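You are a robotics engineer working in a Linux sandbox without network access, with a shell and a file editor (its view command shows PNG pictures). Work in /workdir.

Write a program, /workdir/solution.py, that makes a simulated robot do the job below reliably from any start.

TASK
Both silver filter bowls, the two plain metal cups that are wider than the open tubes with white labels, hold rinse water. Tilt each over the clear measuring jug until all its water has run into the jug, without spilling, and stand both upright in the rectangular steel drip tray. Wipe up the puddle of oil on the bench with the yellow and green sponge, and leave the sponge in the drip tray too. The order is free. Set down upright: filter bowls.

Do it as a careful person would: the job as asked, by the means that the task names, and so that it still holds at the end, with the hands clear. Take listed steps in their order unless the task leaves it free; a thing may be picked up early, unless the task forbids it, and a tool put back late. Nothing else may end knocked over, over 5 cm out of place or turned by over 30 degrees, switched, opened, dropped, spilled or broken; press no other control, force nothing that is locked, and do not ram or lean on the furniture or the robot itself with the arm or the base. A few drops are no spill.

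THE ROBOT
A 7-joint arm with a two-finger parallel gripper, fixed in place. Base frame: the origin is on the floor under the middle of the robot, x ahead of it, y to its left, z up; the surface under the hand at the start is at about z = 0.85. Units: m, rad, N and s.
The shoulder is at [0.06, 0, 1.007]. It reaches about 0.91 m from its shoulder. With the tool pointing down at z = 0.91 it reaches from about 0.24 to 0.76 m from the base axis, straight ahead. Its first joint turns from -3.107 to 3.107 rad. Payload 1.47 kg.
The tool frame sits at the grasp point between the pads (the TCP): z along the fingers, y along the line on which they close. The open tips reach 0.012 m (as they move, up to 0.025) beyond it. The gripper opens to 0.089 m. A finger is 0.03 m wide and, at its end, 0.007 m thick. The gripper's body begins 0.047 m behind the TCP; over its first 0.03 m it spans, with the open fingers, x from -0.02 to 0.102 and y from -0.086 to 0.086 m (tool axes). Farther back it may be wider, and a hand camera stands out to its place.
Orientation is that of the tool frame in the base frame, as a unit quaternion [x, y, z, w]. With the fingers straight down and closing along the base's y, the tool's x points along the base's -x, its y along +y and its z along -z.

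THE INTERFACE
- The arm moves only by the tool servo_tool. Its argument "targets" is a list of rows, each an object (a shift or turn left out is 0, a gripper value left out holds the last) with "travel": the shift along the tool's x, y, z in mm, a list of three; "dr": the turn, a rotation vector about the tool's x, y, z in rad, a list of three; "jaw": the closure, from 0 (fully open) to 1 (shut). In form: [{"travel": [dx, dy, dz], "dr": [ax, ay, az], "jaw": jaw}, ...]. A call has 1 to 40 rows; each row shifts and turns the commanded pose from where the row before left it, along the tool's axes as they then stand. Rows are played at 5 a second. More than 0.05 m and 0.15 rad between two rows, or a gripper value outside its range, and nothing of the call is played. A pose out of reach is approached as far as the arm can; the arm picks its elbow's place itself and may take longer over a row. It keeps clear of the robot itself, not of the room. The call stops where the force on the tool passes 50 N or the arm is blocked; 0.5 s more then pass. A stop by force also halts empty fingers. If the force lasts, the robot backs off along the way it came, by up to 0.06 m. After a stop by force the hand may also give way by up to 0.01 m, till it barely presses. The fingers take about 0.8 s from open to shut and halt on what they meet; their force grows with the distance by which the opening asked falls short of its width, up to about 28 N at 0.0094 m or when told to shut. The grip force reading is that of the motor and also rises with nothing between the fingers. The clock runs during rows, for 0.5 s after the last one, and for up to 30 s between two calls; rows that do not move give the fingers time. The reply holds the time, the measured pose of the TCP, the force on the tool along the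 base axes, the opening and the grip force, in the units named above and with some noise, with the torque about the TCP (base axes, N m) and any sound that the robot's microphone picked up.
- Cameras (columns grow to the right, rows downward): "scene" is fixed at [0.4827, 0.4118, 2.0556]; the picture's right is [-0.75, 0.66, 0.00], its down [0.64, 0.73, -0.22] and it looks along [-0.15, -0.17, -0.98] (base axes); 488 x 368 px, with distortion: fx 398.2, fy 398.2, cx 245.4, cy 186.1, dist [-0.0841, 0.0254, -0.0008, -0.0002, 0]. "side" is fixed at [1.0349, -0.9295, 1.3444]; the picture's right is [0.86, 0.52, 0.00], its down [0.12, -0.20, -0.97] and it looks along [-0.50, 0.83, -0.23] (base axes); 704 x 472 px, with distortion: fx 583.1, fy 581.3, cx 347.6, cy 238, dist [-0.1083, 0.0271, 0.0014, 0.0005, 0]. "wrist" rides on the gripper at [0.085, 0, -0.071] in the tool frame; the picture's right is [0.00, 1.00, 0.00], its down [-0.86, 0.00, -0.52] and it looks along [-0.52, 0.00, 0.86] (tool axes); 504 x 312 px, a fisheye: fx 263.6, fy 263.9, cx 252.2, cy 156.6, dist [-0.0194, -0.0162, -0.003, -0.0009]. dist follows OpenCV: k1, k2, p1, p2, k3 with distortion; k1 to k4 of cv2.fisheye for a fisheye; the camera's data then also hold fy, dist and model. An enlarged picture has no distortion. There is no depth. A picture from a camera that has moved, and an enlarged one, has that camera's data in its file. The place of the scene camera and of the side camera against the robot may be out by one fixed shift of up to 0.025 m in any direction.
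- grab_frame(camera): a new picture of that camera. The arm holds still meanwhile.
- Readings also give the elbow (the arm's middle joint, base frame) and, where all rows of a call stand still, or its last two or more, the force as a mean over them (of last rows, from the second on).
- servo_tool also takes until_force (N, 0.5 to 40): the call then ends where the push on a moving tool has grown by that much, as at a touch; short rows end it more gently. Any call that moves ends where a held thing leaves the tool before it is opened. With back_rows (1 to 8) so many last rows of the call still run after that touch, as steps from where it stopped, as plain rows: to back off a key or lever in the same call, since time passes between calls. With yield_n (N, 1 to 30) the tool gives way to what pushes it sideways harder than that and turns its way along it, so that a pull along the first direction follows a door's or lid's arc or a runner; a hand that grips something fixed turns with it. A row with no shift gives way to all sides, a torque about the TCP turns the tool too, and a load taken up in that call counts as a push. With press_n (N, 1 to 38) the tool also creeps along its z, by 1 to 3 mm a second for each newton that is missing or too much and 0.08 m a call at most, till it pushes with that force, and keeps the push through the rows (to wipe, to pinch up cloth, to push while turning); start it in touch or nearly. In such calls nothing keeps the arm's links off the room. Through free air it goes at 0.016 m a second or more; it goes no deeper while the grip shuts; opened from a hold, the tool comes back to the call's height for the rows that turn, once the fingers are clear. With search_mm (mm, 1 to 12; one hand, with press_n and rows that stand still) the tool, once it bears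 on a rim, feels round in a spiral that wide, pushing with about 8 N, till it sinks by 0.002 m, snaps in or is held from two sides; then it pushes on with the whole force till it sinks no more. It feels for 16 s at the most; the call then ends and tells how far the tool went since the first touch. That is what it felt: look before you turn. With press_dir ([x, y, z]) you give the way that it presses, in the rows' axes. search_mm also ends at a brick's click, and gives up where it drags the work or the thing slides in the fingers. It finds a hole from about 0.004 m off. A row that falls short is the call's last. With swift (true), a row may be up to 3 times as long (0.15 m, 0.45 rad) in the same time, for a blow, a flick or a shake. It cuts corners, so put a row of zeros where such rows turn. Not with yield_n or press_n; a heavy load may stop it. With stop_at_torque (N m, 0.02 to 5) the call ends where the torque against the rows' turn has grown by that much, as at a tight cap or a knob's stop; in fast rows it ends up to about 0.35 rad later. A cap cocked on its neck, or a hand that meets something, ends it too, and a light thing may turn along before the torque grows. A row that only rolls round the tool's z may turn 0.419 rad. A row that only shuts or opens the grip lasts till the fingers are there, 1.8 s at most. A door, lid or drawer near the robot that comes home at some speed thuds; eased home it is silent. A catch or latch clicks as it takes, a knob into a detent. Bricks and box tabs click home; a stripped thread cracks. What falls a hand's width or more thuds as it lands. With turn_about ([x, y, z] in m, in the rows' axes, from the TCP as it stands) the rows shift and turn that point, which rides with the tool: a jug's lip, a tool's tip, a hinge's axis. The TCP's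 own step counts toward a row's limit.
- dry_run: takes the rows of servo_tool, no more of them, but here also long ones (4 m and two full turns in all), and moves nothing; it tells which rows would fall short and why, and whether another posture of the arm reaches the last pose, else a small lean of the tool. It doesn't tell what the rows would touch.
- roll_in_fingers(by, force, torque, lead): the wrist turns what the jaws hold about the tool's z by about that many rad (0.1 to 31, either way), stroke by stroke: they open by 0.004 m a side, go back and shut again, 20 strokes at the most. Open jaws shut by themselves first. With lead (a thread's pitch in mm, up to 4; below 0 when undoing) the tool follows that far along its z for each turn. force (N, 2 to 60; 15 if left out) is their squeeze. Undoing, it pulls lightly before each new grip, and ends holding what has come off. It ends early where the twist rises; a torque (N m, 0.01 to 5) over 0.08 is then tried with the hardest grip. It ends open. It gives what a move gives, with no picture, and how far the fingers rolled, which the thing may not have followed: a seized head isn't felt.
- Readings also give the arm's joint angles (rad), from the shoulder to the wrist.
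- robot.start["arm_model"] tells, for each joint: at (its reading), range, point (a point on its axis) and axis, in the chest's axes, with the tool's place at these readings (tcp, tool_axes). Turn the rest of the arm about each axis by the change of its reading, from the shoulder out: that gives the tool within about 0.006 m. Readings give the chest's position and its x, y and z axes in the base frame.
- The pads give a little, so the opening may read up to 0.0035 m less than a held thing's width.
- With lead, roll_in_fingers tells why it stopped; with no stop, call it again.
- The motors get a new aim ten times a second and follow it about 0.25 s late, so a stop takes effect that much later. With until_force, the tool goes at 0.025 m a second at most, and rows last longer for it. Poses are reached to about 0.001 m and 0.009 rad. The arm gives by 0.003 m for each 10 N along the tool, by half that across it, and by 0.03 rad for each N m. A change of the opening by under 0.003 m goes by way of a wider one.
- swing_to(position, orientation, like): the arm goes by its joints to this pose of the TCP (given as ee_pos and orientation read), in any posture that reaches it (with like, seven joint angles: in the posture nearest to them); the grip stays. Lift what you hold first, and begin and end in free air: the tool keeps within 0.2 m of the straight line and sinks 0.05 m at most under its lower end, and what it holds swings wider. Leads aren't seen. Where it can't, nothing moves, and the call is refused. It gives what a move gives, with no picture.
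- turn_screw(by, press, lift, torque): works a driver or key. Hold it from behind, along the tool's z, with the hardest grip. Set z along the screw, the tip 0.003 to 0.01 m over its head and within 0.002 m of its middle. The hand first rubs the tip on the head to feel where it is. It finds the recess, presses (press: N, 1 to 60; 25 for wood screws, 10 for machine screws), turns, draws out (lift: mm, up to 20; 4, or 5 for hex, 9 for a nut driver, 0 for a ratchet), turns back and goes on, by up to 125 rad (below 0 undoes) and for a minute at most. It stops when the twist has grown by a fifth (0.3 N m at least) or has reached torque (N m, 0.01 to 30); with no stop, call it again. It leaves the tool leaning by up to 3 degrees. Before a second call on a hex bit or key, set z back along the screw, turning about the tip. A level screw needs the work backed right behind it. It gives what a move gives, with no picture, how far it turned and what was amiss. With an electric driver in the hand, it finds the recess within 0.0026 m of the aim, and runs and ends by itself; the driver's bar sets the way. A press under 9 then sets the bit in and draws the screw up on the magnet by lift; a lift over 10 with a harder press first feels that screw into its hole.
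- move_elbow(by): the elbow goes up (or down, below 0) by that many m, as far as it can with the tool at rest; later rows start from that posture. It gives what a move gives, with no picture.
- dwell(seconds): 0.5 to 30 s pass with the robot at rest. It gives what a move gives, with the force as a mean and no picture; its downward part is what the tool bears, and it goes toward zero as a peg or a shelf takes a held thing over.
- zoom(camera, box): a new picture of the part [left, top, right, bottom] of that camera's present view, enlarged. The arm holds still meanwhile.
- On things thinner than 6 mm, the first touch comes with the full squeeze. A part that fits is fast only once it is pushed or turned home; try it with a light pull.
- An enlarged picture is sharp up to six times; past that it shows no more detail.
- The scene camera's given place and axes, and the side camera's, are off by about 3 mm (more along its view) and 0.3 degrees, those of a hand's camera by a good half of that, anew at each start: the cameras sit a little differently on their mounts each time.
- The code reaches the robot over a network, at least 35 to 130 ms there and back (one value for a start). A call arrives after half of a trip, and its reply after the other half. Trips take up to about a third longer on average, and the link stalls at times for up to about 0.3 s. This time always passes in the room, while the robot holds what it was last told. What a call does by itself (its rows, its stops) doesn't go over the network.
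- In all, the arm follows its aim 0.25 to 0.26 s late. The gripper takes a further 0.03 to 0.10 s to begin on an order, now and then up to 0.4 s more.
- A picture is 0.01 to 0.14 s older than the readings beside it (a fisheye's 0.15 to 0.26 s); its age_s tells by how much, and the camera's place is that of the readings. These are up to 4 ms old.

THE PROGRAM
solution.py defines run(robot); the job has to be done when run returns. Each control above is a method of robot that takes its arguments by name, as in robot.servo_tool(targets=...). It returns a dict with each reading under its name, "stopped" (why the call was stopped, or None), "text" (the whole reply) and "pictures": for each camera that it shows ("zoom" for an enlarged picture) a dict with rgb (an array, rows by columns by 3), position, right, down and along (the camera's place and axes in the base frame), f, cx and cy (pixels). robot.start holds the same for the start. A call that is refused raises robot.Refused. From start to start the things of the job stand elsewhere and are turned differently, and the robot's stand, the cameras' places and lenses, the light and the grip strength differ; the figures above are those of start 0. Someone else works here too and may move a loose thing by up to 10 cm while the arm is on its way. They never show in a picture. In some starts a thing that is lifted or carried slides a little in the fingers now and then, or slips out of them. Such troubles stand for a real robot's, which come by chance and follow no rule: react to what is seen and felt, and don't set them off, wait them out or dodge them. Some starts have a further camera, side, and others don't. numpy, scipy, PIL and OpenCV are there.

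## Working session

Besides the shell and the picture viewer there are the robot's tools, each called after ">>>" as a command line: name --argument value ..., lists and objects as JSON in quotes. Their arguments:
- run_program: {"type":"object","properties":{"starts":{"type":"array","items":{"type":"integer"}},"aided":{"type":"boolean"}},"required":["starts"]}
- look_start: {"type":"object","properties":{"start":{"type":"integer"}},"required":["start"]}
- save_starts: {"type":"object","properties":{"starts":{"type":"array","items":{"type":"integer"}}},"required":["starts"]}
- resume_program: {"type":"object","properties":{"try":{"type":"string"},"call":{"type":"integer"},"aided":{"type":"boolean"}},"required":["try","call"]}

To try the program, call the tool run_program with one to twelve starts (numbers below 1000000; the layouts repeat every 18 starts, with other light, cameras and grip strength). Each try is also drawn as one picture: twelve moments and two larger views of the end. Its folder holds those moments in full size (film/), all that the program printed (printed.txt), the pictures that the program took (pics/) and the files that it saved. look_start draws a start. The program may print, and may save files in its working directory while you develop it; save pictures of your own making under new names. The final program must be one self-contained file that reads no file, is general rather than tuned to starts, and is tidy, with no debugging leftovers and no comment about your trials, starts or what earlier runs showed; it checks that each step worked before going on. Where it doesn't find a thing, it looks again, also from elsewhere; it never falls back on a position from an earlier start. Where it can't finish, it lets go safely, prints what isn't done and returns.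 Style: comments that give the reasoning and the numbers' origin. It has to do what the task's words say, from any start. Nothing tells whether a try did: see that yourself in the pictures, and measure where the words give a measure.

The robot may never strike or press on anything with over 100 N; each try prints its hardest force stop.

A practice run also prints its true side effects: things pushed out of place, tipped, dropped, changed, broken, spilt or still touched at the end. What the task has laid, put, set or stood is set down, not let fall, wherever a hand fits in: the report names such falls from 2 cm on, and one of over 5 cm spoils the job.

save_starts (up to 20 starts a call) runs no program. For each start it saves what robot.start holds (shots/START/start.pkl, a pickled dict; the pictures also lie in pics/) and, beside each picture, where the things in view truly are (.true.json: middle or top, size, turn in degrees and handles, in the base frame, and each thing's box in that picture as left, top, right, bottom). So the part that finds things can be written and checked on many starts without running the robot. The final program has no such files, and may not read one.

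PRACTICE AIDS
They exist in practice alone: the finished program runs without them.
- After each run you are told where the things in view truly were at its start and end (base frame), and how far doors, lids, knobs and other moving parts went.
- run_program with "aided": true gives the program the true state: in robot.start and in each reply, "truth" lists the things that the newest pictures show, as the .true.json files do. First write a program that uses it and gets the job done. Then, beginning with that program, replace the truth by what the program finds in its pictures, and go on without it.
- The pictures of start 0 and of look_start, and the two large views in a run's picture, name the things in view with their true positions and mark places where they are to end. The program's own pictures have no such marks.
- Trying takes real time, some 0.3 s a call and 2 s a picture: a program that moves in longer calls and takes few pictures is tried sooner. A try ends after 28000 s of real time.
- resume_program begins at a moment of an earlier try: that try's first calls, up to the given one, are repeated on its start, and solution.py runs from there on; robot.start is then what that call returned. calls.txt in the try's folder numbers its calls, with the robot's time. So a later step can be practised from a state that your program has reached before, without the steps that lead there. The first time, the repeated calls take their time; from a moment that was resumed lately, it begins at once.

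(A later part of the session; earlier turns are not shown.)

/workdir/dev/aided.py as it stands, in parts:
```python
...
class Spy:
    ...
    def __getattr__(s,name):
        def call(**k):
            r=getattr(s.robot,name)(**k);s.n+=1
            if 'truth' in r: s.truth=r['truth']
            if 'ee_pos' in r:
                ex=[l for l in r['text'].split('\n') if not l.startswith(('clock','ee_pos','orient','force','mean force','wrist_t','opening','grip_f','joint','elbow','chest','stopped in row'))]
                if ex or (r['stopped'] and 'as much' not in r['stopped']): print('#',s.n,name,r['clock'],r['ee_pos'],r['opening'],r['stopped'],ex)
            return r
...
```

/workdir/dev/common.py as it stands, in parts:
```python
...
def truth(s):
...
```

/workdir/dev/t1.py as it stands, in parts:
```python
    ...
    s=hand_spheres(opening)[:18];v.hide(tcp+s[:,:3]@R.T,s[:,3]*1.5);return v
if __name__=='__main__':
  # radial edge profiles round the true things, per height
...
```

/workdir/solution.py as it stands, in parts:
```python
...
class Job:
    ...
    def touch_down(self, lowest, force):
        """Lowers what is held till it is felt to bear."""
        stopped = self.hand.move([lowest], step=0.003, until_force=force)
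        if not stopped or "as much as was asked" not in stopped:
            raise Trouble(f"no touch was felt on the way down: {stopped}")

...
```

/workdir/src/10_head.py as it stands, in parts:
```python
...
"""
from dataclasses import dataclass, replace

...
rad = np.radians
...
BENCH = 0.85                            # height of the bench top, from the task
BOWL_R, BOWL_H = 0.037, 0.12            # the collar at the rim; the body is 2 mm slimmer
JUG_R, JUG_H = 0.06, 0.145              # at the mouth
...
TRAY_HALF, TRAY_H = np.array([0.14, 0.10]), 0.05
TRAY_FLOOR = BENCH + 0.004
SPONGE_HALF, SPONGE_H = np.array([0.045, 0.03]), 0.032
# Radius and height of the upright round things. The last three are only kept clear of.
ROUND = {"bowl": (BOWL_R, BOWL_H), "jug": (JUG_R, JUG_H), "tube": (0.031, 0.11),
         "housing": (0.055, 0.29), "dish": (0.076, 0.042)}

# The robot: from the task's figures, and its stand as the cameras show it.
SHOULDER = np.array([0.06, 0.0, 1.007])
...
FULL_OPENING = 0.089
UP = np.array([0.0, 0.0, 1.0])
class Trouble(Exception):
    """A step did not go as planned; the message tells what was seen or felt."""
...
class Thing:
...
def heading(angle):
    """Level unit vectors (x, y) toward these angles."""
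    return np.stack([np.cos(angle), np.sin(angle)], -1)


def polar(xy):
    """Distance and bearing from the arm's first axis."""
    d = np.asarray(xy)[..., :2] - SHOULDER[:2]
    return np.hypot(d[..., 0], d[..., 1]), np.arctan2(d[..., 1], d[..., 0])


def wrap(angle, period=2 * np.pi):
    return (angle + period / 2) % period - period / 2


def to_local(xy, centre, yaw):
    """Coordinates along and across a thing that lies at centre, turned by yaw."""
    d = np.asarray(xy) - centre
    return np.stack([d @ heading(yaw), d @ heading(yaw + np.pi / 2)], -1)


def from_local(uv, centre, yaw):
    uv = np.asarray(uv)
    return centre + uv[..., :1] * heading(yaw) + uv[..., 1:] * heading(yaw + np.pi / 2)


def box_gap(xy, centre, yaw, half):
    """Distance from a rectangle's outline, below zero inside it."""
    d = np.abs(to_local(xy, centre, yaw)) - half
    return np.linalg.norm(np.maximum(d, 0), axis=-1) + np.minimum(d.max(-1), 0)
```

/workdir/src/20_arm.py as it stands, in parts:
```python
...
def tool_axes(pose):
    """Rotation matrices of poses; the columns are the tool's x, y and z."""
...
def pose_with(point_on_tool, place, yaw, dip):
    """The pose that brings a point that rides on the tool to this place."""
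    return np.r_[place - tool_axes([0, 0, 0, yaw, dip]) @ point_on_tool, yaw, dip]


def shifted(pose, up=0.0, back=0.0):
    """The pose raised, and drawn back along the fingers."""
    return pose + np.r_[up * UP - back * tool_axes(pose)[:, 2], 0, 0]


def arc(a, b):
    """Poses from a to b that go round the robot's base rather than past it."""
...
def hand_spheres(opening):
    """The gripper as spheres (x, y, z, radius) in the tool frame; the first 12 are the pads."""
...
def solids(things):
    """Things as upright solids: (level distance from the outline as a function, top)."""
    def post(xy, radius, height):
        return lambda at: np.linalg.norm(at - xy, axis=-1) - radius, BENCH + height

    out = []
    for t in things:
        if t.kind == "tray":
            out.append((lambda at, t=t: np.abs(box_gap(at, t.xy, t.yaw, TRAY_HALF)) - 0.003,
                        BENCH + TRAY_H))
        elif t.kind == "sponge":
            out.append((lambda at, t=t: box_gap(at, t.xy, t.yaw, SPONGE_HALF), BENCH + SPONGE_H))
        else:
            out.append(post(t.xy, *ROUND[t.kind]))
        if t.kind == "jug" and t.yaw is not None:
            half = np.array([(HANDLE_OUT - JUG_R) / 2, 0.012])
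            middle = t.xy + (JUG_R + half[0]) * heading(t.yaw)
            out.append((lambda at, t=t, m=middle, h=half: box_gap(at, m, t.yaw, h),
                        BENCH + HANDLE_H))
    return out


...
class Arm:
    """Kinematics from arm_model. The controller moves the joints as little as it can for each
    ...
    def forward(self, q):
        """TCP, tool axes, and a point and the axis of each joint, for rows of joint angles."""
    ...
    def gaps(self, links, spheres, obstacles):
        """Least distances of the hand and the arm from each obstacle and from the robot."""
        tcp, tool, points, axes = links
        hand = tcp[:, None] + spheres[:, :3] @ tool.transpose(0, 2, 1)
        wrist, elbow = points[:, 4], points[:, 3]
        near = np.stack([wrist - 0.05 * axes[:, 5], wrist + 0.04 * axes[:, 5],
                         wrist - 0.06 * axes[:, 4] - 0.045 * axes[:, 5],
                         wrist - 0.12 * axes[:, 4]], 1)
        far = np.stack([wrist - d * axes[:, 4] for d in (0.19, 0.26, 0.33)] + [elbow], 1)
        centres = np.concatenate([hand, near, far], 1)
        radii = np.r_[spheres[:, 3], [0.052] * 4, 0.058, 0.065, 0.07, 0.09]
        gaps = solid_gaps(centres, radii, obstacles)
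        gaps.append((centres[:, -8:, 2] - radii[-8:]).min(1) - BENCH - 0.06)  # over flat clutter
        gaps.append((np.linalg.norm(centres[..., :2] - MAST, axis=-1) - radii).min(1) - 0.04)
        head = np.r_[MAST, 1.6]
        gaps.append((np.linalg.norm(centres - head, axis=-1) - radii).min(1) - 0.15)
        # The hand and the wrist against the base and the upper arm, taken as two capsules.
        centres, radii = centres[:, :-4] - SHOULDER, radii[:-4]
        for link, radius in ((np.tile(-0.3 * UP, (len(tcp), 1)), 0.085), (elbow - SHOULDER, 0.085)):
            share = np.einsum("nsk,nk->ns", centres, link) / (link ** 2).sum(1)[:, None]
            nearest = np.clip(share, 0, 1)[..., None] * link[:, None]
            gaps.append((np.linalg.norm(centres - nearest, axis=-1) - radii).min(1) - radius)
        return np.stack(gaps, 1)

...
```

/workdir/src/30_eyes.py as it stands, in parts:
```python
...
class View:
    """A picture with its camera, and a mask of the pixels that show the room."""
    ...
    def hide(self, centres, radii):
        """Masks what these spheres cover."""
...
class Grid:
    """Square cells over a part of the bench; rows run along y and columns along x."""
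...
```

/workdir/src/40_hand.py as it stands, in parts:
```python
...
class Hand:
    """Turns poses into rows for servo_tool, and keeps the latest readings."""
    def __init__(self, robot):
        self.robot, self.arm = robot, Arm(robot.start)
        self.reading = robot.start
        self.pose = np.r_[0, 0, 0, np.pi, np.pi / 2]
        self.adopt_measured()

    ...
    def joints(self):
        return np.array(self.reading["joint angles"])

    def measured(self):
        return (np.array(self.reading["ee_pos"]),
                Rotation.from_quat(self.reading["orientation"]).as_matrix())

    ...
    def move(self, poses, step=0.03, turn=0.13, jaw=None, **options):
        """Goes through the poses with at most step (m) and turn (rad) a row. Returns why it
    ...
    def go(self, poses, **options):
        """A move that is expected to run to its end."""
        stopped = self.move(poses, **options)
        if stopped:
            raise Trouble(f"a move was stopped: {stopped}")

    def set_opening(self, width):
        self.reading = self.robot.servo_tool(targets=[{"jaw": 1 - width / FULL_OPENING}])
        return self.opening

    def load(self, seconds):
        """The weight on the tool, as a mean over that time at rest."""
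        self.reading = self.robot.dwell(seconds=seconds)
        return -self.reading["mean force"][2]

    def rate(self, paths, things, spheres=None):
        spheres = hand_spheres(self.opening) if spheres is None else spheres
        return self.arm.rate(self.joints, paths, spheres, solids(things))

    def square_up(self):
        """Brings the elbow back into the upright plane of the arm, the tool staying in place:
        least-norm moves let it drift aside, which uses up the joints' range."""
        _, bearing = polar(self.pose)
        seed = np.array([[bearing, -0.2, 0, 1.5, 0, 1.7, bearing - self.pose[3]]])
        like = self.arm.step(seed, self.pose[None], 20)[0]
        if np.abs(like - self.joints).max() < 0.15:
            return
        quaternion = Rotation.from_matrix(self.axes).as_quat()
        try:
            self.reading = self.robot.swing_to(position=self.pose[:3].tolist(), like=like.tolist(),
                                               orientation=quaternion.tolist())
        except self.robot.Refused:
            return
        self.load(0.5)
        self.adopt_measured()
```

View /workdir/dev/m.png

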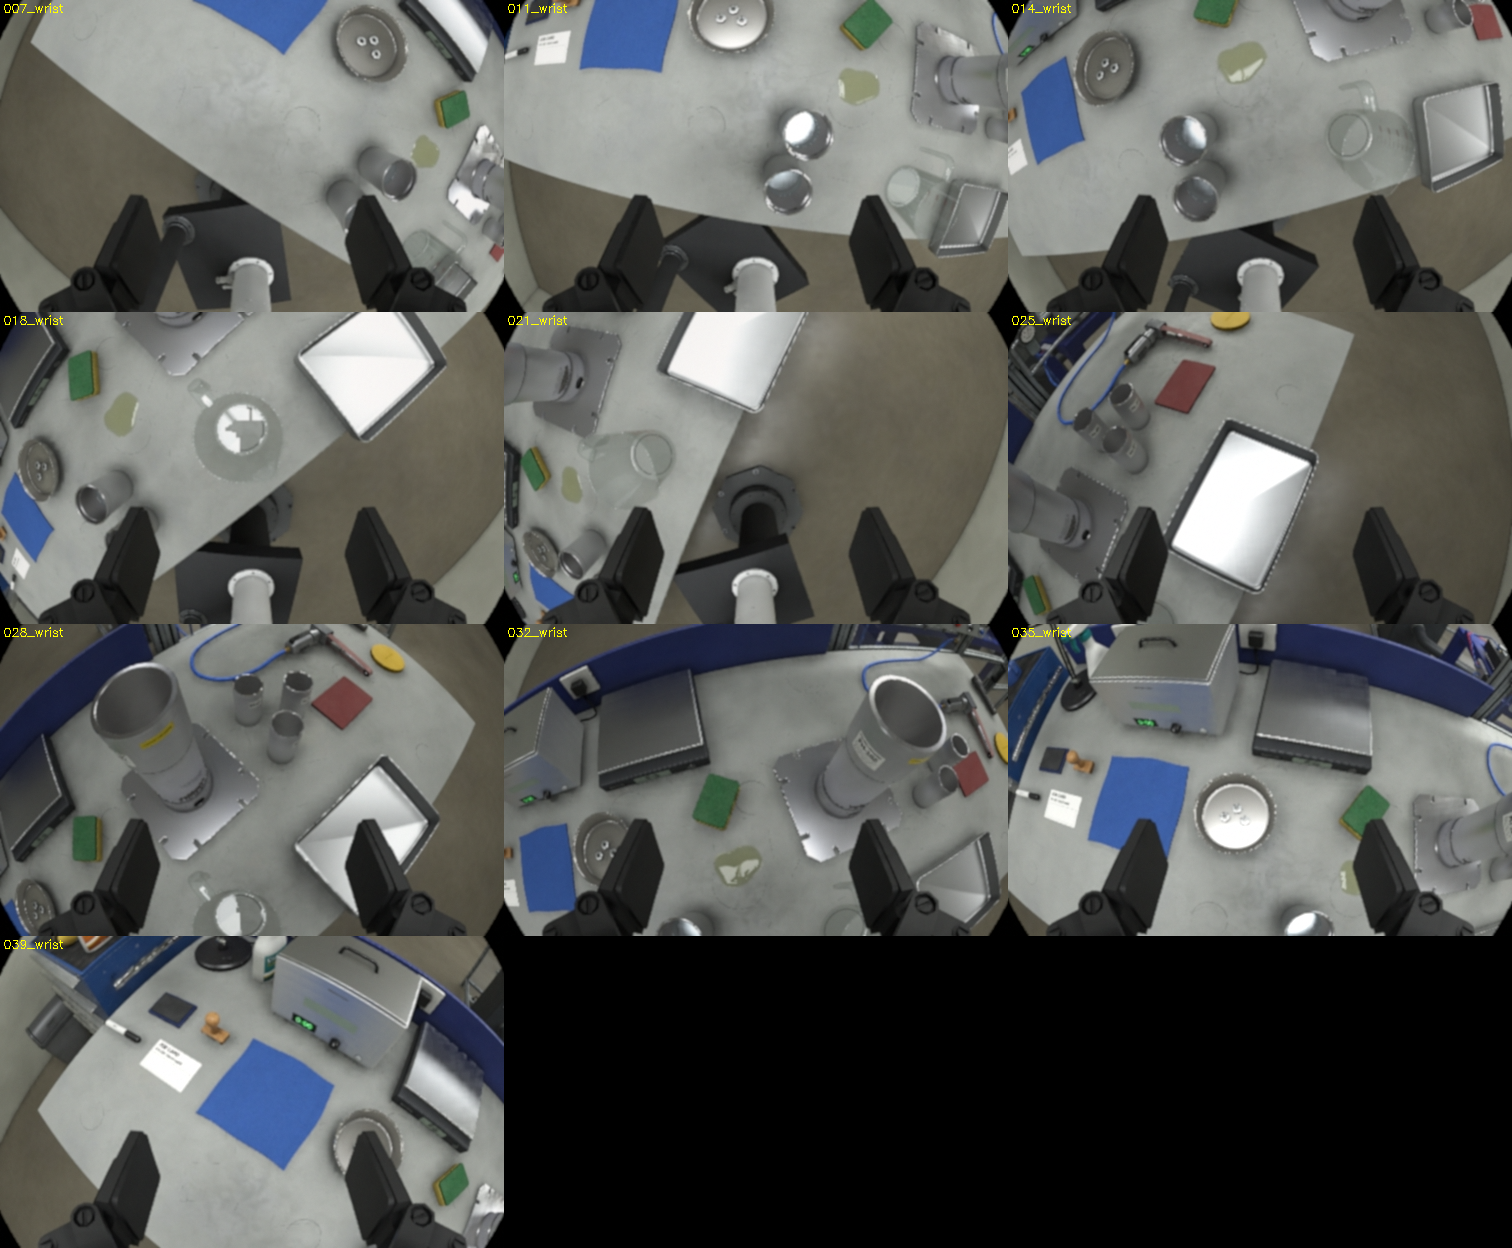

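```bash
cd /workdir && python - <<'EOF'
s=open('src/10_head.py').read()
s=s.replace('"tube": (0.031, 0.11)','"tube": (0.03, 0.11)')
s=s.replace('''# The robot: from''','''PLATE_R, PLATE_H = 0.114, 0.012         # the plate under the housing

# The robot: from''').replace('''"dish": (0.076, 0.042)}

PLATE''','''"dish": (0.076, 0.042)}
PLATE''')
open('src/10_head.py','w').write(s)
s=open('src/20_arm.py').read()
s=s.replace('''        if t.kind == "jug" and t.yaw''','''        if t.kind == "housing":
            out.append(post(t.xy, PLATE_R, PLATE_H))
        if t.kind == "jug" and t.yaw''')
s=s.replace("0.058, 0.065, 0.07, 0.09]","0.058, 0.062, 0.065, 0.075]").replace("- radii).min(1) - 0.04)","- radii).min(1) - 0.03)")
s=s.replace("for link, radius in ((np.tile(-0.3 * UP, (len(tcp), 1)), 0.085), (elbow - SHOULDER, 0.085)):","for link in (np.tile(-0.3 * UP, (len(tcp), 1)), elbow - SHOULDER):").replace("- radii).min(1) - radius)","- radii).min(1) - 0.07)")
s=s.replace('''def shifted(pose, up=0.0, back=0.0):
    """The pose raised, and drawn back along the fingers."""
    return pose + np.r_[up * UP - back * tool_axes(pose)[:, 2], 0, 0]''','''def shifted(pose, up=0.0, back=0.0):
    """The pose raised, and drawn back against its heading."""
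    return pose + np.r_[-back * heading(pose[3]), up, 0, 0]''')
open('src/20_arm.py','w').write(s)
s=open('src/40_hand.py').read()
s=s.replace('''        self.pose = np.r_[0, 0, 0, np.pi, np.pi / 2]
''','''        self.pose = np.r_[0, 0, 0, polar(self.reading["ee_pos"])[1], 0]
''')
open('src/40_hand.py','w').write(s)
EOF
cat > src/50_job.py <<'EOF'
# ---------------------------------------------------------------- how things are held

CRUISE = 1.125      # TCP height at which a held bowl's foot passes 4 cm over the jug
INNER_ZONE = 0.5    # within this radius the arm reaches that height with any dip

# The pour, forward over the far lip. For each tilt (degrees): how far the lip is ahead of the
# jug's axis and how high over its rim. The bowl's wall and the camera stay 15 mm off the rim.
POUR = np.array([[30, -0.08, 0.128], [44, 0.0, 0.078], [60, 0.0, 0.051], [75, -0.008, 0.032],
                 [90, -0.015, 0.022], [110, -0.015, 0.028]])
BOWL_WEIGHT = 2.35      # of an empty one, as the force sensor gives it

SPONGE_GRIP = 0.046     # squeezed to this from 0.06, the foam is held with about 7 N
SPONGE_FREE = 0.074     # the opening that leaves it 7 mm on each side
SPONGE_TIP = 0.0235     # how far the tips reach beyond the TCP while they hold it


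@dataclass
class BowlHold:
    """How a bowl sits in the hand: its rim's middle in the tool frame, and the tool's dip at
    which it is upright."""
    rim: np.ndarray
    dip: float
    empty: bool = False

    @classmethod
    def planned(cls, dip):
        """From the side, the bowl's axis 10 mm ahead of the TCP and its rim 36 mm higher. So
        the pads lie below the collar, the rim stays 6 mm off the palm, the hand passes over
        the tray's wall, and the camera looks into the bowl."""
        return cls(0.036 * np.array([np.cos(dip), 0, -np.sin(dip)]) + [0, 0, 0.01], dip)

    @property
    def up(self):
        return np.array([np.cos(self.dip), 0, -np.sin(self.dip)])

    @property
    def lip(self):
        return self.rim + BOWL_R * np.array([np.sin(self.dip), 0, np.cos(self.dip)])

    def spheres(self):
        depths = np.array([[0.025], [0.06], [0.09]])
        return np.c_[self.rim - depths * self.up, [BOWL_R] * 3]

    def standing(self, xy, floor, yaw):
        """The pose in which the bowl stands upright there."""
        return pose_with(self.rim, np.r_[xy, floor + BOWL_H], yaw, self.dip)

    def pouring(self, jug, yaw, degrees):
        ahead, above = (np.interp(degrees, POUR[:, 0], POUR[:, k]) for k in (1, 2))
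        place = np.r_[jug.xy + ahead * heading(yaw), BENCH + JUG_H + above]
        return pose_with(self.lip, place, yaw, self.dip + rad(degrees))


@dataclass
class SpongeHold:
    """The sponge held across its width, green side up; dip is the tool's when it lies flat."""
    dip: float

    def lying(self, xy, floor, yaw):
        """The pose in which it lies there, the pads' lowest corner 10 mm over the floor."""
        lean = abs(np.cos(self.dip))
        place = np.r_[xy, floor + 0.01 + 0.015 * lean]
        return pose_with([0, 0, SPONGE_TIP - 0.004 * lean], place, yaw, self.dip)

    def spheres(self):
        pose = self.lying([0, 0], 0, 0)
        centres = np.array([(x, y, 0.016) for x in (-0.032, 0, 0.032) for y in (-0.016, 0.016)])
        return np.c_[(centres - pose[:3]) @ tool_axes(pose), [0.017] * 6]


def gate(pose):
    """The pose at cruising height from which this one is approached."""
    radius, bearing = polar(pose)
    return np.r_[SHOULDER[:2] + min(radius, INNER_ZONE) * heading(bearing), CRUISE, pose[3:]]


def headings_at(xy, most=165):
    """Yaws to either side of the place's bearing, from which the last joint's range counts."""
    return polar(xy)[1] + rad(np.arange(-most, most + 1, 15))


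def in_tray(thing, tray):
    return box_gap(thing.xy, tray.xy, tray.yaw, TRAY_HALF) < -0.015


def tray_spots(tray, margin):
    """Places in the tray that are at least margin from its outside."""
    local = [(u, v) for u in np.linspace(-1, 1, 7) for v in np.linspace(-1, 1, 4)]
    return from_local((TRAY_HALF - margin) * local, tray.xy, tray.yaw)


def strokes(oil, yaw, sideways, overrun):
    """Where the sponge's middle goes to cover the oil, back and forth in lanes."""
    way = yaw + sideways * np.pi / 2
    local = to_local(oil, 0, way)
    low, high = local.min(0), local.max(0)
    middle, half = (low + high) / 2, (high - low) / 2
    length = max(half[0] + overrun, 0.03)
    # Counting on the sponge's sole but for 15 mm at either edge.
    spread = max(half[1] - (SPONGE_HALF[0 if sideways else 1] - 0.015), 0.004)
    lanes = spread * np.array([0, -1, 1, 0])
    corners = [(length * end * (-1) ** k, lane) for k, lane in enumerate(lanes) for end in (-1, 1)]
    return from_local(middle + corners, 0, way)


# ---------------------------------------------------------------- the job

class NoWay(Trouble):
    """None of the motions that were tried on the model is clear."""


class Job:
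    def __init__(self, robot):
        self.robot, self.hand = robot, Hand(robot)
        self.things, self.oil = [], np.zeros((0, 2))
        self.hold = None
        self.wipes = 0

    def all(self, kind):
        return [t for t in self.things if t.kind == kind]

    def one(self, kind):
        if not self.all(kind):
            raise Trouble(f"the {kind} isn't found")
        return self.all(kind)[0]

    def without(self, thing):
        return [t for t in self.things if t is not thing]

    # ------------------------------------------------------------ choosing and making moves

    def spheres(self, opening):
        held = self.hold.spheres() if self.hold else np.zeros((0, 4))
        return np.r_[hand_spheres(opening), held]

    def rate(self, options, things=None, opening=None):
        """The cost of each option: a list of poses, the first reached round the base."""
        here = self.hand.pose
        paths = [[here] + arc(here, poses[0]) + list(poses[1:]) for poses in options]
        return self.hand.arm.rate(self.hand.joints, paths,
                                  self.spheres(opening or self.hand.opening),
                                  solids(self.things if things is None else things))

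    def choose(self, costs, purpose):
        if not np.isfinite(np.min(costs)):
            raise NoWay(f"there is no clear way to {purpose}")
        return int(np.argmin(costs))

    def travel(self, pose):
        # 0.1 m/s with a load: a sudden stop then raises a bowl's water by some 6 mm only.
        speed = dict(step=0.02, turn=0.1) if self.hold else dict(step=0.04, turn=0.14)
        self.hand.go(arc(self.hand.pose, pose), **speed)

    def withdraw(self):
        """Up to cruising height by the clearest way; failing one, straight up."""
        here = self.hand.pose
        if here[2] > CRUISE - 0.005:
            return
        options = []
        for back in (0, 0.02, 0.05):
            for up in (0.16, 0.1, 0.05):
                high = shifted(here, up=min(up, CRUISE - here[2]), back=back)
                options.append([shifted(here, up=0.4 * back, back=back), high, gate(high)])
        costs = self.rate(options)
        self.hand.go(options[costs.argmin()], step=0.02)

    def touch_down(self, lowest, force):
        """Lowers what is held till it is felt to bear."""
        stopped = self.hand.move([lowest], step=0.003, until_force=force)
        if not stopped or "as much as was asked" not in stopped:
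            raise Trouble(f"no touch was felt on the way down: {stopped}")

    # ------------------------------------------------------------ the bowls

    def take_bowl(self, bowl):
        def way(hold, yaw):
            # The fingers come down 2 cm short of the grasp, where the bowl is narrower.
            grasp = hold.standing(bowl.xy, BENCH, yaw)
            near = shifted(grasp, back=0.02)
            return [gate(near), shifted(near, up=0.1), near, grasp, shifted(grasp, up=0.16),
                    gate(grasp)]

        # The flatter grip later reaches farther; the steeper one passes over the neighbours.
        choices = [(BowlHold.planned(rad(dip)), yaw) for dip in (30, 45)
                   for yaw in headings_at(bowl.xy)]
        costs = self.rate([way(*c) for c in choices], self.without(bowl), FULL_OPENING)
        costs += [4 * hold.dip for hold, _ in choices]
        hold, yaw = choices[self.choose(costs, "take a bowl")]
        self.hand.set_opening(FULL_OPENING)
        self.travel(way(hold, yaw)[0])
        for stage in (1, 2, 3):
            self.recheck(bowl)
            self.hand.go([way(hold, yaw)[stage]], step=0.015)
        self.recheck(bowl, within=0.006)
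        if not 0.064 < self.hand.set_opening(0) < 0.078:
            raise Trouble(f"the fingers closed to {self.hand.opening} m, not on a bowl")
        self.hold, self.things = hold, self.without(bowl)
        self.hand.go(way(hold, yaw)[4:], step=0.015)
        self.check_bowl()

    def pour(self):
        jug, tilts = self.one("jug"), POUR[:, 0]
        yaws = headings_at(jug.xy)
        options = []
        for yaw in yaws:
            poses = [self.hold.pouring(jug, yaw, tilt) for tilt in tilts]
            options.append([np.r_[poses[0][:2], CRUISE, yaw, self.hold.dip]] + poses)
        best = self.choose(self.rate(options), "pour")
        self.travel(options[best][0])
        self.hand.go([options[best][1]], step=0.015, turn=0.07)
        self.recheck(jug)
        self.check_bowl()
        before = self.hand.load(3)

        def tilt(*degrees, **speed):
            self.hand.go([self.hold.pouring(jug, yaws[best], d) for d in degrees], **speed)

        # One sweep of 25 degrees a second: a slow trickle clings to the bowl's wall and drips
        # off its foot, outside the jug.
        tilt(37, 44, step=0.015)
        tilt(*np.linspace(49, tilts[-1], 13), step=0.045)
        self.hand.load(3)
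        after = self.hand.load(3)
        print(f"poured about {100 * (before - after):.0f} ml; the bowl weighs {after:.2f} N")
        self.check_bowl()
        self.hold.empty = True
        tilt(*np.linspace(tilts[-1], tilts[0], 13)[1:], step=0.045)
        self.hand.go([options[best][0]])

    def room_left(self, spots, tray):
        """For each spot of the held bowl, the least spacing in the tray once all is in it.
        What comes later gets the spots nearer to the robot, so as not to be reached over."""
        radius = polar(spots)[0]
        apart = np.linalg.norm(spots[:, None] - spots, axis=-1)
        room = np.full(len(spots), 0.16)
        for t in self.all("bowl") + self.all("sponge"):
            if t.kind == "bowl" and in_tray(t, tray):
                room = np.minimum(room, np.linalg.norm(spots - t.xy, axis=1))
            elif in_tray(t, tray):
                room *= box_gap(spots, t.xy, t.yaw, SPONGE_HALF) > BOWL_R + 0.008
            elif t.kind == "sponge":
                room = np.minimum(room, apart[radius.argmin()] - 0.02)
        if any(not in_tray(t, tray) for t in self.all("bowl")):
            nearer = radius[None] < radius[:, None] + 0.02
            room = np.minimum(room, (np.minimum(apart, room) * nearer).max(1))
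        return room

    def stand_bowl(self):
        tray = self.one("tray")
        self.look_at(tray)
        self.check_bowl()
        spots = tray_spots(tray, BOWL_R + 0.017)
        options, ends, extra = [], [], []
        for xy, room in zip(spots, self.room_left(spots, tray)):
            for yaw in headings_at(xy, 90):
                down = self.hold.standing(xy, TRAY_FLOOR, yaw)
                for lift in (0.15, 0.065):
                    options.append([gate(down), shifted(down, up=lift), down])
                    ends.append(xy)
                    extra.append(-100 * room - 3 * lift)
        best = self.choose(self.rate(options, opening=FULL_OPENING) + extra, "stand the bowl")
        entry, high, down = options[best]
        self.travel(entry)
        self.hand.go([high], step=0.02)
        self.check_bowl()
        self.hand.go([shifted(down, up=0.012)], step=0.015)
        self.touch_down(shifted(down, up=-0.008), 3)
        self.hand.set_opening(FULL_OPENING)
        self.hold, bowl = None, Thing("bowl", ends[best])
        self.things.append(bowl)
        self.recheck(bowl)

    # ------------------------------------------------------------ the sponge

    def take_sponge(self):
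        sponge = self.one("sponge")
        _, bearing = polar(sponge.xy)

        def way(hold, turn, lift):
            grasp = hold.lying(sponge.xy, BENCH, bearing + wrap(sponge.yaw + turn - bearing))
            high = shifted(grasp, up=0.16)
            high[:2] += (0.16 - lift) * (gate(grasp)[:2] - grasp[:2]) / 0.25
            return [gate(grasp), high, shifted(grasp, up=min(lift, 0.06)), grasp]

        # Leaning by 20 degrees, the hand later reaches some 8 cm farther into the tray.
        choices = [(SpongeHold(rad(dip)), half + rad(skew), lift) for half in (0, np.pi)
                   for skew in (0, -12, 12) for dip in (70, 55, 85) for lift in (0.16, 0.1, 0.04)]
        costs = self.rate([way(*c) for c in choices], self.without(sponge), SPONGE_FREE)
        costs += [6 * abs(wrap(turn, np.pi)) + 6 * abs(hold.dip - rad(68)) - 2 * lift
                  for hold, turn, lift in choices]
        choice = choices[self.choose(costs, "take the sponge")]
        self.hand.set_opening(SPONGE_FREE)
        self.travel(way(*choice)[0])
        self.hand.go([way(*choice)[1]])
        for stage in (2, 3):
            self.recheck(sponge)
            self.hand.go([way(*choice)[stage]], step=0.012)
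        self.hand.set_opening(SPONGE_GRIP)
        self.hold, self.things = choice[0], self.without(sponge)
        self.hand.go(way(*choice)[2::-1], step=0.02)
        self.check_sponge()

    def wipe(self):
        options, extra = [], []
        for yaw in headings_at(self.oil.mean(0)):
            for sideways in (1, 0):
                for overrun in (0.025, 0.005, -0.012):
                    poses = [self.hold.lying(xy, BENCH, yaw)
                             for xy in strokes(self.oil, yaw, sideways, overrun)]
                    options.append([gate(poses[0]), shifted(poses[0], up=0.15)] + poses
                                   + [shifted(poses[-1], up=0.15), gate(poses[-1])])
                    extra.append(-25 * overrun - 0.5 * sideways)
        poses = options[self.choose(self.rate(options) + extra, "wipe")]
        self.travel(poses[0])
        self.hand.go([poses[1], shifted(poses[2], up=0.015)], step=0.02)
        self.check_sponge()
        self.touch_down(shifted(poses[2], up=-0.007), 3)
        down = (self.hand.axes.T @ -UP).tolist()
        for pose in poses[3:-2]:
            self.hand.go([np.r_[pose[:2], self.hand.pose[2], pose[3:]]], step=0.008, press_n=4,
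                         press_dir=down)
        self.hand.go(poses[-2:], step=0.02)
        self.wipes += 1
        self.check_sponge()
        self.look_for_oil()

    def lay_sponge(self):
        tray = self.one("tray")
        self.look_at(tray)
        bowl_spots = tray_spots(tray, BOWL_R + 0.017)
        apart = np.linalg.norm(bowl_spots[:, None] - bowl_spots, axis=-1)
        waiting = sum(not in_tray(t, tray) for t in self.all("bowl"))
        options, ends, extra = [], [], []
        for xy in tray_spots(tray, 0.062):
            _, bearing = polar(xy)
            for turn in rad(np.arange(0, 360, 30)):
                yaw = bearing + wrap(tray.yaw + turn - bearing)
                down = self.hold.lying(xy, TRAY_FLOOR, yaw)
                # The bowls that are still to come need room beside it, well apart.
                free = box_gap(bowl_spots, xy, yaw, SPONGE_HALF) > BOWL_R + 0.012
                room = min((apart * free * free[:, None]).max(), 0.15) if waiting else 0
                for lift in (0.16, 0.06):
                    options.append([gate(down), shifted(down, up=lift), down])
                    ends.append(Thing("sponge", xy, yaw))
                    extra.append(-100 * room - 3 * lift)
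        best = self.choose(self.rate(options, opening=SPONGE_FREE) + extra, "lay the sponge down")
        entry, high, down = options[best]
        self.travel(entry)
        self.hand.go([high, shifted(down, up=0.015)], step=0.02)
        self.touch_down(shifted(down, up=-0.007), 2)
        self.hand.set_opening(SPONGE_FREE)
        self.hold = None
        self.hand.go([shifted(down, up=0.05), high, entry], step=0.02)
        self.things.append(ends[best])

    # ------------------------------------------------------------ looking

    def view(self):
        """A picture from the hand's camera, the fingers and what they hold masked."""
        self.hand.load(0.5)     # the picture is 0.25 s old, so the arm must have come to rest
        view = View(self.robot.grab_frame(camera="wrist")["pictures"]["wrist"])
        spheres = np.delete(self.spheres(self.hand.opening), np.s_[18:31], 0)
        place, axes = self.hand.measured()
        view.hide(place + spheres[:, :3] @ axes.T, 1.4 * spheres[:, 3])
        return view

    def looking_dip(self, dip):
        """The nearest dip at which a held bowl leans by 25 degrees at most, half of what its
        water allows."""
        if isinstance(self.hold, BowlHold):
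            return np.clip(dip, self.hold.dip, self.hold.dip + rad(25))
        return dip

    def sweep(self):
        """Views of all that the arm can reach, each place from several sides. They are taken
        at the height at which the hand starts, 0.1 m over the tallest thing."""
        stations = [(0.42, bearing, 64) for bearing in (80, 55, 30, 5, -20)]
        stations += [(0.52, bearing, 40) for bearing in (-20, 5, 30, 55, 80)]
        if polar(self.hand.pose)[1] < rad(30):
            stations = stations[4::-1] + stations[:4:-1]
        views = []
        self.hand.go([shifted(self.hand.pose, up=max(1.2 - self.hand.pose[2], 0))], step=0.02)
        for radius, bearing, dip in stations:
            place = SHOULDER[:2] + radius * heading(rad(bearing))
            self.travel(np.r_[place, 1.24, rad(bearing), self.looking_dip(rad(dip))])
            if not views and not self.hold:
                self.hand.square_up()
            views.append(self.view())
        return views

    def look_from_above(self, xy):
        """A view with this place in the upper part of the picture, clear of what is held."""
        radius, bearing = polar(xy)
        options, extra = [], []
        for turn in rad([0, -30, 30, -60, 60]):
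            for back in (0.17, 0.22):
                for height in (1.15, 1.24):
                    place = xy - back * heading(bearing + turn)
                    options.append([np.r_[place, height, bearing + turn, self.looking_dip(rad(60))]])
                    extra.append(abs(turn) + 5 * back + 5 * height)
        self.travel(options[self.choose(self.rate(options) + extra, "look")][0])
        return self.view()

    def look_at(self, thing):
        self.look_from_above(thing.xy)
        self.recheck(thing)

    # ------------------------------------------------------------ the order of the steps

    def next_steps(self):
        """What could be done now, the best first."""
        if isinstance(self.hold, BowlHold):
            return [self.stand_bowl if self.hold.empty else self.pour]
        oil_left = len(self.oil) and self.wipes < 4
        if self.hold:
            return [self.wipe if oil_left else self.lay_sponge]
        tray, sponge = self.one("tray"), self.one("sponge")
        bowls = [t for t in self.all("bowl") if not in_tray(t, tray)]
        # The sponge is laid down most easily in the empty tray, so it goes first but for a bowl
        # that stands within a hand's breadth of it or of the oil.
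        work = np.r_[self.oil, [sponge.xy]]
        steps = [(np.linalg.norm(work - t.xy, axis=1).min(), partial(self.take_bowl, t))
                 for t in bowls]
        if oil_left or not in_tray(sponge, tray):
            steps.append((0.13, self.take_sponge))
        return [step for _, step in sorted(steps, key=lambda pair: pair[0])]

    def do_next(self):
        """Does the first step that has a clear way; returns False if nothing is left to do."""
        steps = self.next_steps()
        for step in steps:
            try:
                step()
            except NoWay:
                if step is steps[-1]:
                    raise
            else:
                self.withdraw()
                return True
        return False
EOF
sed -i 's/^from dataclasses import dataclass, replace/from dataclasses import dataclass, replace\nfrom functools import partial/' src/10_head.py
python - <<'EOF'
s=open('/workdir/src/40_hand.py').read()
a=s.index("    def rate(self, paths");b=s.index("    def square_up")
open('/workdir/src/40_hand.py','w').write(s[:a]+s[b:])
EOF
cat > dev/offline.py <<'EOF'
import sys,time,common,glob,builtins
exec(''.join(open(f).read() for f in sorted(glob.glob('/workdir/src/*.py')))+open('/workdir/dev/aided.py').read())
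class Fake:
    class Refused(Exception): pass
    def __init__(s,start):
        s.start=start;s.arm=Arm(start);s.q=np.array([start['joint angles']]);s.p=np.array(start['ee_pos']);s.R=Rotation.from_quat(start['orientation']).as_matrix();s.o=0.089;s.worst=1;s.job=None
    def read(s,stopped=None):
        p,R,_,_=s.arm.forward(s.q)
        return {'ee_pos':p[0].tolist(),'orientation':Rotation.from_matrix(R[0]).as_quat().tolist(),'joint angles':s.q[0].tolist(),'opening':s.o,'stopped':stopped,'mean force':[0,0,-2.35]}
    def servo_tool(s,targets,until_force=None,**k):
        if until_force: targets=targets[:-3]
        for t in targets:
            if 'jaw' in t: s.o=max(0.089*(1-t['jaw']),0.0715 if t['jaw']==1 else 0)
            s.p=s.p+s.R@np.array(t.get('travel',[0,0,0]))/1000;s.R=s.R@Rotation.from_rotvec(t.get('dr',[0,0,0])).as_matrix()
            x,y,z=s.R.T;s.q=s.arm.step(s.q,np.r_[s.p,np.arctan2(y[0],-y[1]),np.arctan2(-z[2],x[2])][None],4)
            s.q=np.clip(s.q,s.arm.limits[:,0],s.arm.limits[:,1])
            g=s.arm.gaps(s.arm.forward(s.q),hand_spheres(s.o),solids([t for t in s.job.things if t.kind in('jug','housing','dish','tube','tray')]))[0];
            if g.min()<s.worst: s.worst=g.min();s.which=(int(g.argmin())-len(g),s.job.log[-1] if s.job.log else '')
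        return s.read('as much as was asked' if until_force else None)
    def dwell(s,seconds): return s.read()
    def swing_to(s,position,like,orientation): s.q=np.array([like]);return s.read()
def why(arm,q_now,path,spheres,obstacles,names):
    q=q_now[None];first=arm.gaps(arm.forward(q),spheres,obstacles)[0];least=np.minimum(0.003,first-0.002)
    path=np.array(path)
    for leg in range(len(path)-1):
        count=max(1,int(np.ceil((np.abs(path[leg+1]-path[leg])/[0.03,0.03,0.03,0.15,0.15]).max())))
        for share in np.linspace(0,1,count+1)[1:]:
            p=(1-share)*path[leg]+share*path[leg+1]
            m=arm.step(q,p[None],3);l=arm.forward(m);jump=np.abs(m-q).max();q=m
            g=arm.gaps(l,spheres,obstacles)[0]
            sp=np.minimum(m-arm.limits[:,0],arm.limits[:,1]-m)[0]
            if np.linalg.norm(l[0][0]-p[:3])>0.002: return f'{leg}:reach'
            if (g<=least).any(): i=(g-least).argmin();return f'{leg}:{names[i]}'
            if jump>0.6: return f'{leg}:jump'
            if sp.min()<0.08: return f'{leg}:j{sp.argmin()+1}'
            if arm.stretch-np.linalg.norm(l[2][0,4]-SHOULDER)<0.003: return f'{leg}:reach'
    return 'ok'
class Off(Job):
    def view(s): return None
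    def recheck(s,*a,**k): pass
    def check_bowl(s): pass
    def check_sponge(s): pass
    def look_for_oil(s): s.look_from_above(s.oil.mean(0));s.oil=np.zeros((0,2))
    def rate(s,options,things=None,opening=None):
        c=super().rate(options,things,opening);s.c=c.copy();s.last=(options,s.things if things is None else things,opening);return c
    def choose(s,costs,purpose):
        try: i=super().choose(costs,purpose)
        except NoWay:
            s.log.append('NO-'+purpose.replace(' ','_'))
            if VERB:
                o,T,op=s.last;names=[]
                for t in T: names+=[t.kind]+(['handle'] if t.kind=='jug' else ['plate'] if t.kind=='housing' else [])
                names+=['bench','mast','head','base','upper'];h=s.hand.pose
                builtins.print(purpose,[why(s.hand.arm,s.hand.joints,[h]+arc(h,p[0])+list(p[1:]),s.spheres(op or s.hand.opening),solids(T),names) for p in o[::1+len(o)//50]])
            raise
        p=s.last[0][i][-1]
        if purpose!='look': s.log.append(f"{purpose.split()[0]}{purpose.split()[-1][0]}:{s.c[i]:.1f}/{np.isfinite(s.c).sum()}(a{np.degrees(p[3]-polar(p)[1]):.0f},d{np.degrees(p[4]):.0f})")
        return i
OFFS=[(0,0),(0,0),(1,-1),(1,-1),(0,0),(0,-2),(2,-2),(2,-2),(1,-1),(3,-1),(3,-1),(1,-1),(2,0),(2,-2),(2,0),(1,-1),(0,0),(0,0)]
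OIL=[(.476,.335),(.476,.335),(.51,.3),(.51,.3),(.476,.335),(.501,.245),(.546,.26),(.546,.252),(.508,.301),(.582,.299),(.582,.303),(.52,.295),(.556,.333),(.544,.269),(.544,.337),(.531,.29),(.476,.336),(.476,.335)]
def world(n):
    T=[t for t in map(from_truth,common.truth(n)) if t]
    o=np.array(OFFS[n])*0.0355
    T+=[Thing('housing',np.array([0.7,0.227])+o),Thing('dish',np.array([0.347,0.574])+o)]+[Thing('tube',np.array(p)+o) for p in([0.795,0.039],[0.901,0.018],[0.88,0.117])]
    g=Grid(np.array(OIL[n]),0.05,0.003).xy.reshape(-1,2);oil=g[np.linalg.norm(g-g.mean(0),axis=1)<0.042]
    return T,oil
def outline_pts(t):
    a=np.linspace(0,2*np.pi,40)
    if t.kind in('tray','sponge'):
        h=TRAY_HALF if t.kind=='tray' else SPONGE_HALF;d=heading(a);return from_local(d/np.abs(d).max(1,keepdims=True)*h,t.xy,t.yaw)
    p=t.xy+ROUND[t.kind][0]*heading(a)
    return np.r_[p,[t.xy+0.112*heading(t.yaw)]] if t.kind=='jug' else p
def perturb(T,oil,n,seed):
    rng=np.random.default_rng(seed);edge=0.43+0.0355*sum(OFFS[n])
    t=[t for t in T if t.kind in('bowl','jug','tray','sponge')][rng.integers(5)];xy=t.xy
    for _ in range(100):
        t.xy=xy+rng.uniform(0.04,0.1)*heading(rng.uniform(0,7));p=outline_pts(t)
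        if min(f(p).min() for f,_ in solids([o for o in T if o is not t]))>0.02 and t.xy.sum()>min(xy.sum(),edge)-0.01 and np.linalg.norm(oil[:,None]-p,axis=-1).min()>0.01 and (t.kind=='tray' or not in_tray(t,[o for o in T if o.kind=='tray'][0])): break
    else: t.xy=xy
    return f'{t.kind}->{t.xy.round(2)}'
def trial(n,T,oil,tag=''):
    f=Fake(common.load(n));j=Off(f);f.job=j;j.things=T;j.oil=oil;j.log=[];t0=time.time();tr=0
    j.sweep()
    while True:
        try:
            if not j.do_next(): j.sweep();res='ok';break
        except Trouble as e:
            tr+=1;j.log.append('TROUBLE' if isinstance(e,NoWay) else f'TROUBLE {e}')
            if tr>1: res='FAIL';break
            j.withdraw();j.sweep()
    builtins.print(n,tag,res,' '.join(j.log),f"gap {f.worst:.3f} {f.which} {time.time()-t0:.0f}s",flush=True)
print=lambda *a,**k:None
VERB='-v' in sys.argv
if __name__=='__main__':
    for a in sys.argv[1:]:
        if a=='-v': continue
        n=int(a);T,oil=world(n%18);tag=f'#{n} '+perturb(T,oil,n%18,n) if n>=18 else ''
        trial(n%18,T,oil,tag)
EOF
cd dev; export OMP_NUM_THREADS=1; (python offline.py $(seq 0 8) > o1.txt 2>&1 & python offline.py $(seq 9 17) > o2.txt 2>&1; wait); cat o1.txt o2.txt
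```

```text
0  ok takes:0.2/27(a40,d70) wipew:2.8/6(a-91,d70) layd:0.1/570(a23,d70) takeb:0.3/21(a-15,d30) pourp:2.3/9(a-80,d140) standb:2.2/84(a-15,d30) takeb:0.9/4(a31,d45) pourp:2.3/14(a124,d155) standb:2.6/42(a-15,d45) gap -0.007 (-4, 'standb:2.6/42(a-15,d45)') 8s
1  ok takes:1.3/26(a150,d85) wipew:0.3/132(a144,d85) layd:0.4/263(a6,d85) takeb:0.5/17(a165,d30) pourp:2.3/4(a93,d140) standb:2.0/107(a30,d30) takeb:0.2/19(a61,d30) pourp:2.3/4(a78,d140) standb:3.6/33(a30,d30) gap -0.007 (-4, '') 6s
2  ok takeb:4.6/2(a-150,d45) pourp:2.2/2(a-93,d155) standb:1.9/640(a-61,d45) takes:3.3/36(a71,d70) wipew:0.3/103(a35,d70) layd:3.1/70(a-89,d70) takeb:0.3/20(a-106,d30) pourp:2.2/6(a-79,d140) standb:2.0/58(a61,d30) gap -0.007 (-4, '') 5s
3  ok takeb:0.3/23(a-106,d30) pourp:2.2/10(a-94,d140) standb:1.9/496(a-30,d30) takeb:0.2/27(a-106,d30) pourp:2.2/8(a-79,d140) standb:2.6/202(a-61,d30) takes:1.6/51(a-132,d70) wipew:0.4/117(a-91,d70) layd:3.3/22(a55,d70) gap -0.007 (-4, 'layd:3.3/22(a55,d70)') 5s
4  ok takes:0.2/38(a81,d70) wipew:0.5/112(a-24,d70) layd:0.2/217(a7,d70) takeb:0.3/15(a77,d30) pourp:2.2/4(a63,d140) standb:2.4/115(a-45,d30) takeb:3.9/5(a91,d30) pourp:2.3/3(a93,d140) standb:2.7/55(a30,d30) gap -0.007 (-4, '') 5s
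5  ok takes:0.2/36(a-63,d70) wipew:0.3/67(a-42,d70) layd:0.2/248(a-9,d70) takeb:0.3/14(a136,d45) pourp:2.2/13(a109,d155) standb:2.3/143(a30,d45) takeb:0.4/11(a61,d30) pourp:2.2/7(a94,d140) standb:2.7/71(a0,d30) gap -0.007 (-4, 'standb:2.7/71(a0,d30)') 5s
6  ok takes:1.4/25(a-32,d70) wipew:0.5/103(a-91,d70) layd:0.2/165(a-28,d70) takeb:0.2/13(a-46,d30) pourp:2.2/4(a-47,d140) standb:2.8/69(a0,d30) takeb:0.3/33(a-121,d30) pourp:2.2/5(a-63,d140) standb:3.3/34(a15,d30) gap -0.007 (-4, '') 5s
7  ok takes:0.3/36(a-48,d70) wipew:0.4/102(a-40,d70) layd:0.4/141(a22,d70) takeb:0.6/22(a-136,d30) pourp:2.2/9(a-78,d140) standb:2.4/118(a-15,d30) takeb:0.2/24(a-106,d30) pourp:2.2/9(a-78,d140) standb:2.7/66(a46,d30) gap -0.007 (-4, 'standb:2.7/66(a46,d30)') 5s
8  ok takes:0.4/26(a-24,d70) wipew:2.2/67(a118,d70) layd:0.2/386(a66,d70) NO-take_a_bowl takeb:2.7/2(a165,d45) pourp:2.4/5(a93,d155) standb:2.8/162(a30,d45) NO-take_a_bowl TROUBLE takeb:6.9/1(a31,d45) pourp:2.3/5(a93,d155) standb:2.9/96(a61,d45) gap -0.007 (-4, '') 5s
9  ok takeb:1.6/5(a-121,d45) pourp:3.4/2(a-109,d155) standb:1.9/571(a-0,d45) takes:1.0/18(a-22,d70) wipew:2.3/68(a36,d70) layd:0.5/153(a-78,d70) takeb:0.3/6(a-106,d30) pourp:2.3/6(a-94,d140) standb:3.5/29(a-76,d30) gap -0.015 (-4, 'standb:3.5/29(a-76,d30)') 5s
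10  ok takeb:0.4/14(a121,d30) pourp:2.2/4(a78,d140) standb:2.0/327(a30,d30) takes:1.1/27(a-21,d70) wipew:0.4/82(a-25,d70) layd:0.9/142(a-6,d70) takeb:0.7/9(a46,d30) pourp:2.2/4(a63,d140) standb:3.9/9(a61,d30) gap -0.007 (-4, '') 7s
11  ok takes:0.2/45(a98,d70) wipew:0.5/106(a-24,d70) layd:0.2/398(a-20,d70) takeb:0.3/14(a77,d30) pourp:2.2/7(a63,d140) standb:2.3/105(a46,d30) takeb:0.2/17(a61,d30) pourp:2.2/7(a63,d140) standb:2.9/31(a61,d30) gap -0.007 (-4, '') 7s
12  FAIL NO-take_the_sponge takeb:0.3/17(a106,d30) pourp:2.2/4(a63,d140) standb:2.0/378(a46,d30) NO-take_the_sponge takeb:0.2/6(a61,d30) pourp:2.2/4(a47,d140) standb:2.7/153(a0,d30) NO-take_the_sponge TROUBLE NO-take_the_sponge TROUBLE gap -0.022 (-4, 'TROUBLE') 5s
13  ok takeb:1.1/12(a31,d30) pourp:2.2/7(a48,d140) standb:2.0/441(a0,d30) takes:0.3/26(a102,d70) wipew:0.5/110(a36,d70) layd:0.9/126(a3,d70) takeb:0.2/29(a61,d30) pourp:2.2/9(a79,d140) standb:3.6/16(a61,d30) gap -0.007 (-4, '') 9s
14  ok takes:0.3/24(a57,d70) wipew:0.4/60(a77,d70) layd:0.2/395(a59,d70) takeb:0.4/13(a121,d30) pourp:2.3/4(a78,d140) standb:2.8/84(a46,d30) takeb:0.2/17(a76,d30) pourp:2.2/4(a63,d140) standb:2.9/53(a61,d30) gap -0.007 (-4, '') 5s
15  ok takeb:1.4/4(a136,d30) pourp:2.3/5(a79,d140) standb:1.9/472(a46,d30) takes:0.3/27(a-24,d70) wipew:0.6/85(a-74,d70) layd:3.0/69(a-27,d70) takeb:0.4/17(a-165,d30) pourp:2.3/3(a-94,d140) standb:2.1/59(a61,d30) gap -0.007 (-4, '') 6s
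16  ok takeb:1.5/10(a106,d30) pourp:2.2/5(a94,d140) standb:1.8/322(a46,d30) takes:0.1/36(a92,d70) wipew:0.5/116(a104,d70) layd:0.6/202(a-100,d70) takeb:0.3/21(a-106,d30) pourp:2.2/4(a-79,d140) standb:3.6/13(a61,d30) gap -0.007 (-4, '') 5s
17  ok takes:0.3/51(a92,d70) wipew:0.5/37(a104,d70) layd:0.1/367(a-8,d70) NO-take_a_bowl takeb:1.6/3(a136,d45) pourp:2.3/7(a63,d155) standb:2.2/73(a15,d45) NO-take_a_bowl TROUBLE takeb:3.8/3(a62,d30) pourp:2.2/6(a48,d140) standb:3.9/20(a91,d30) gap -0.007 (-4, 'TROUBLE') 5s
```

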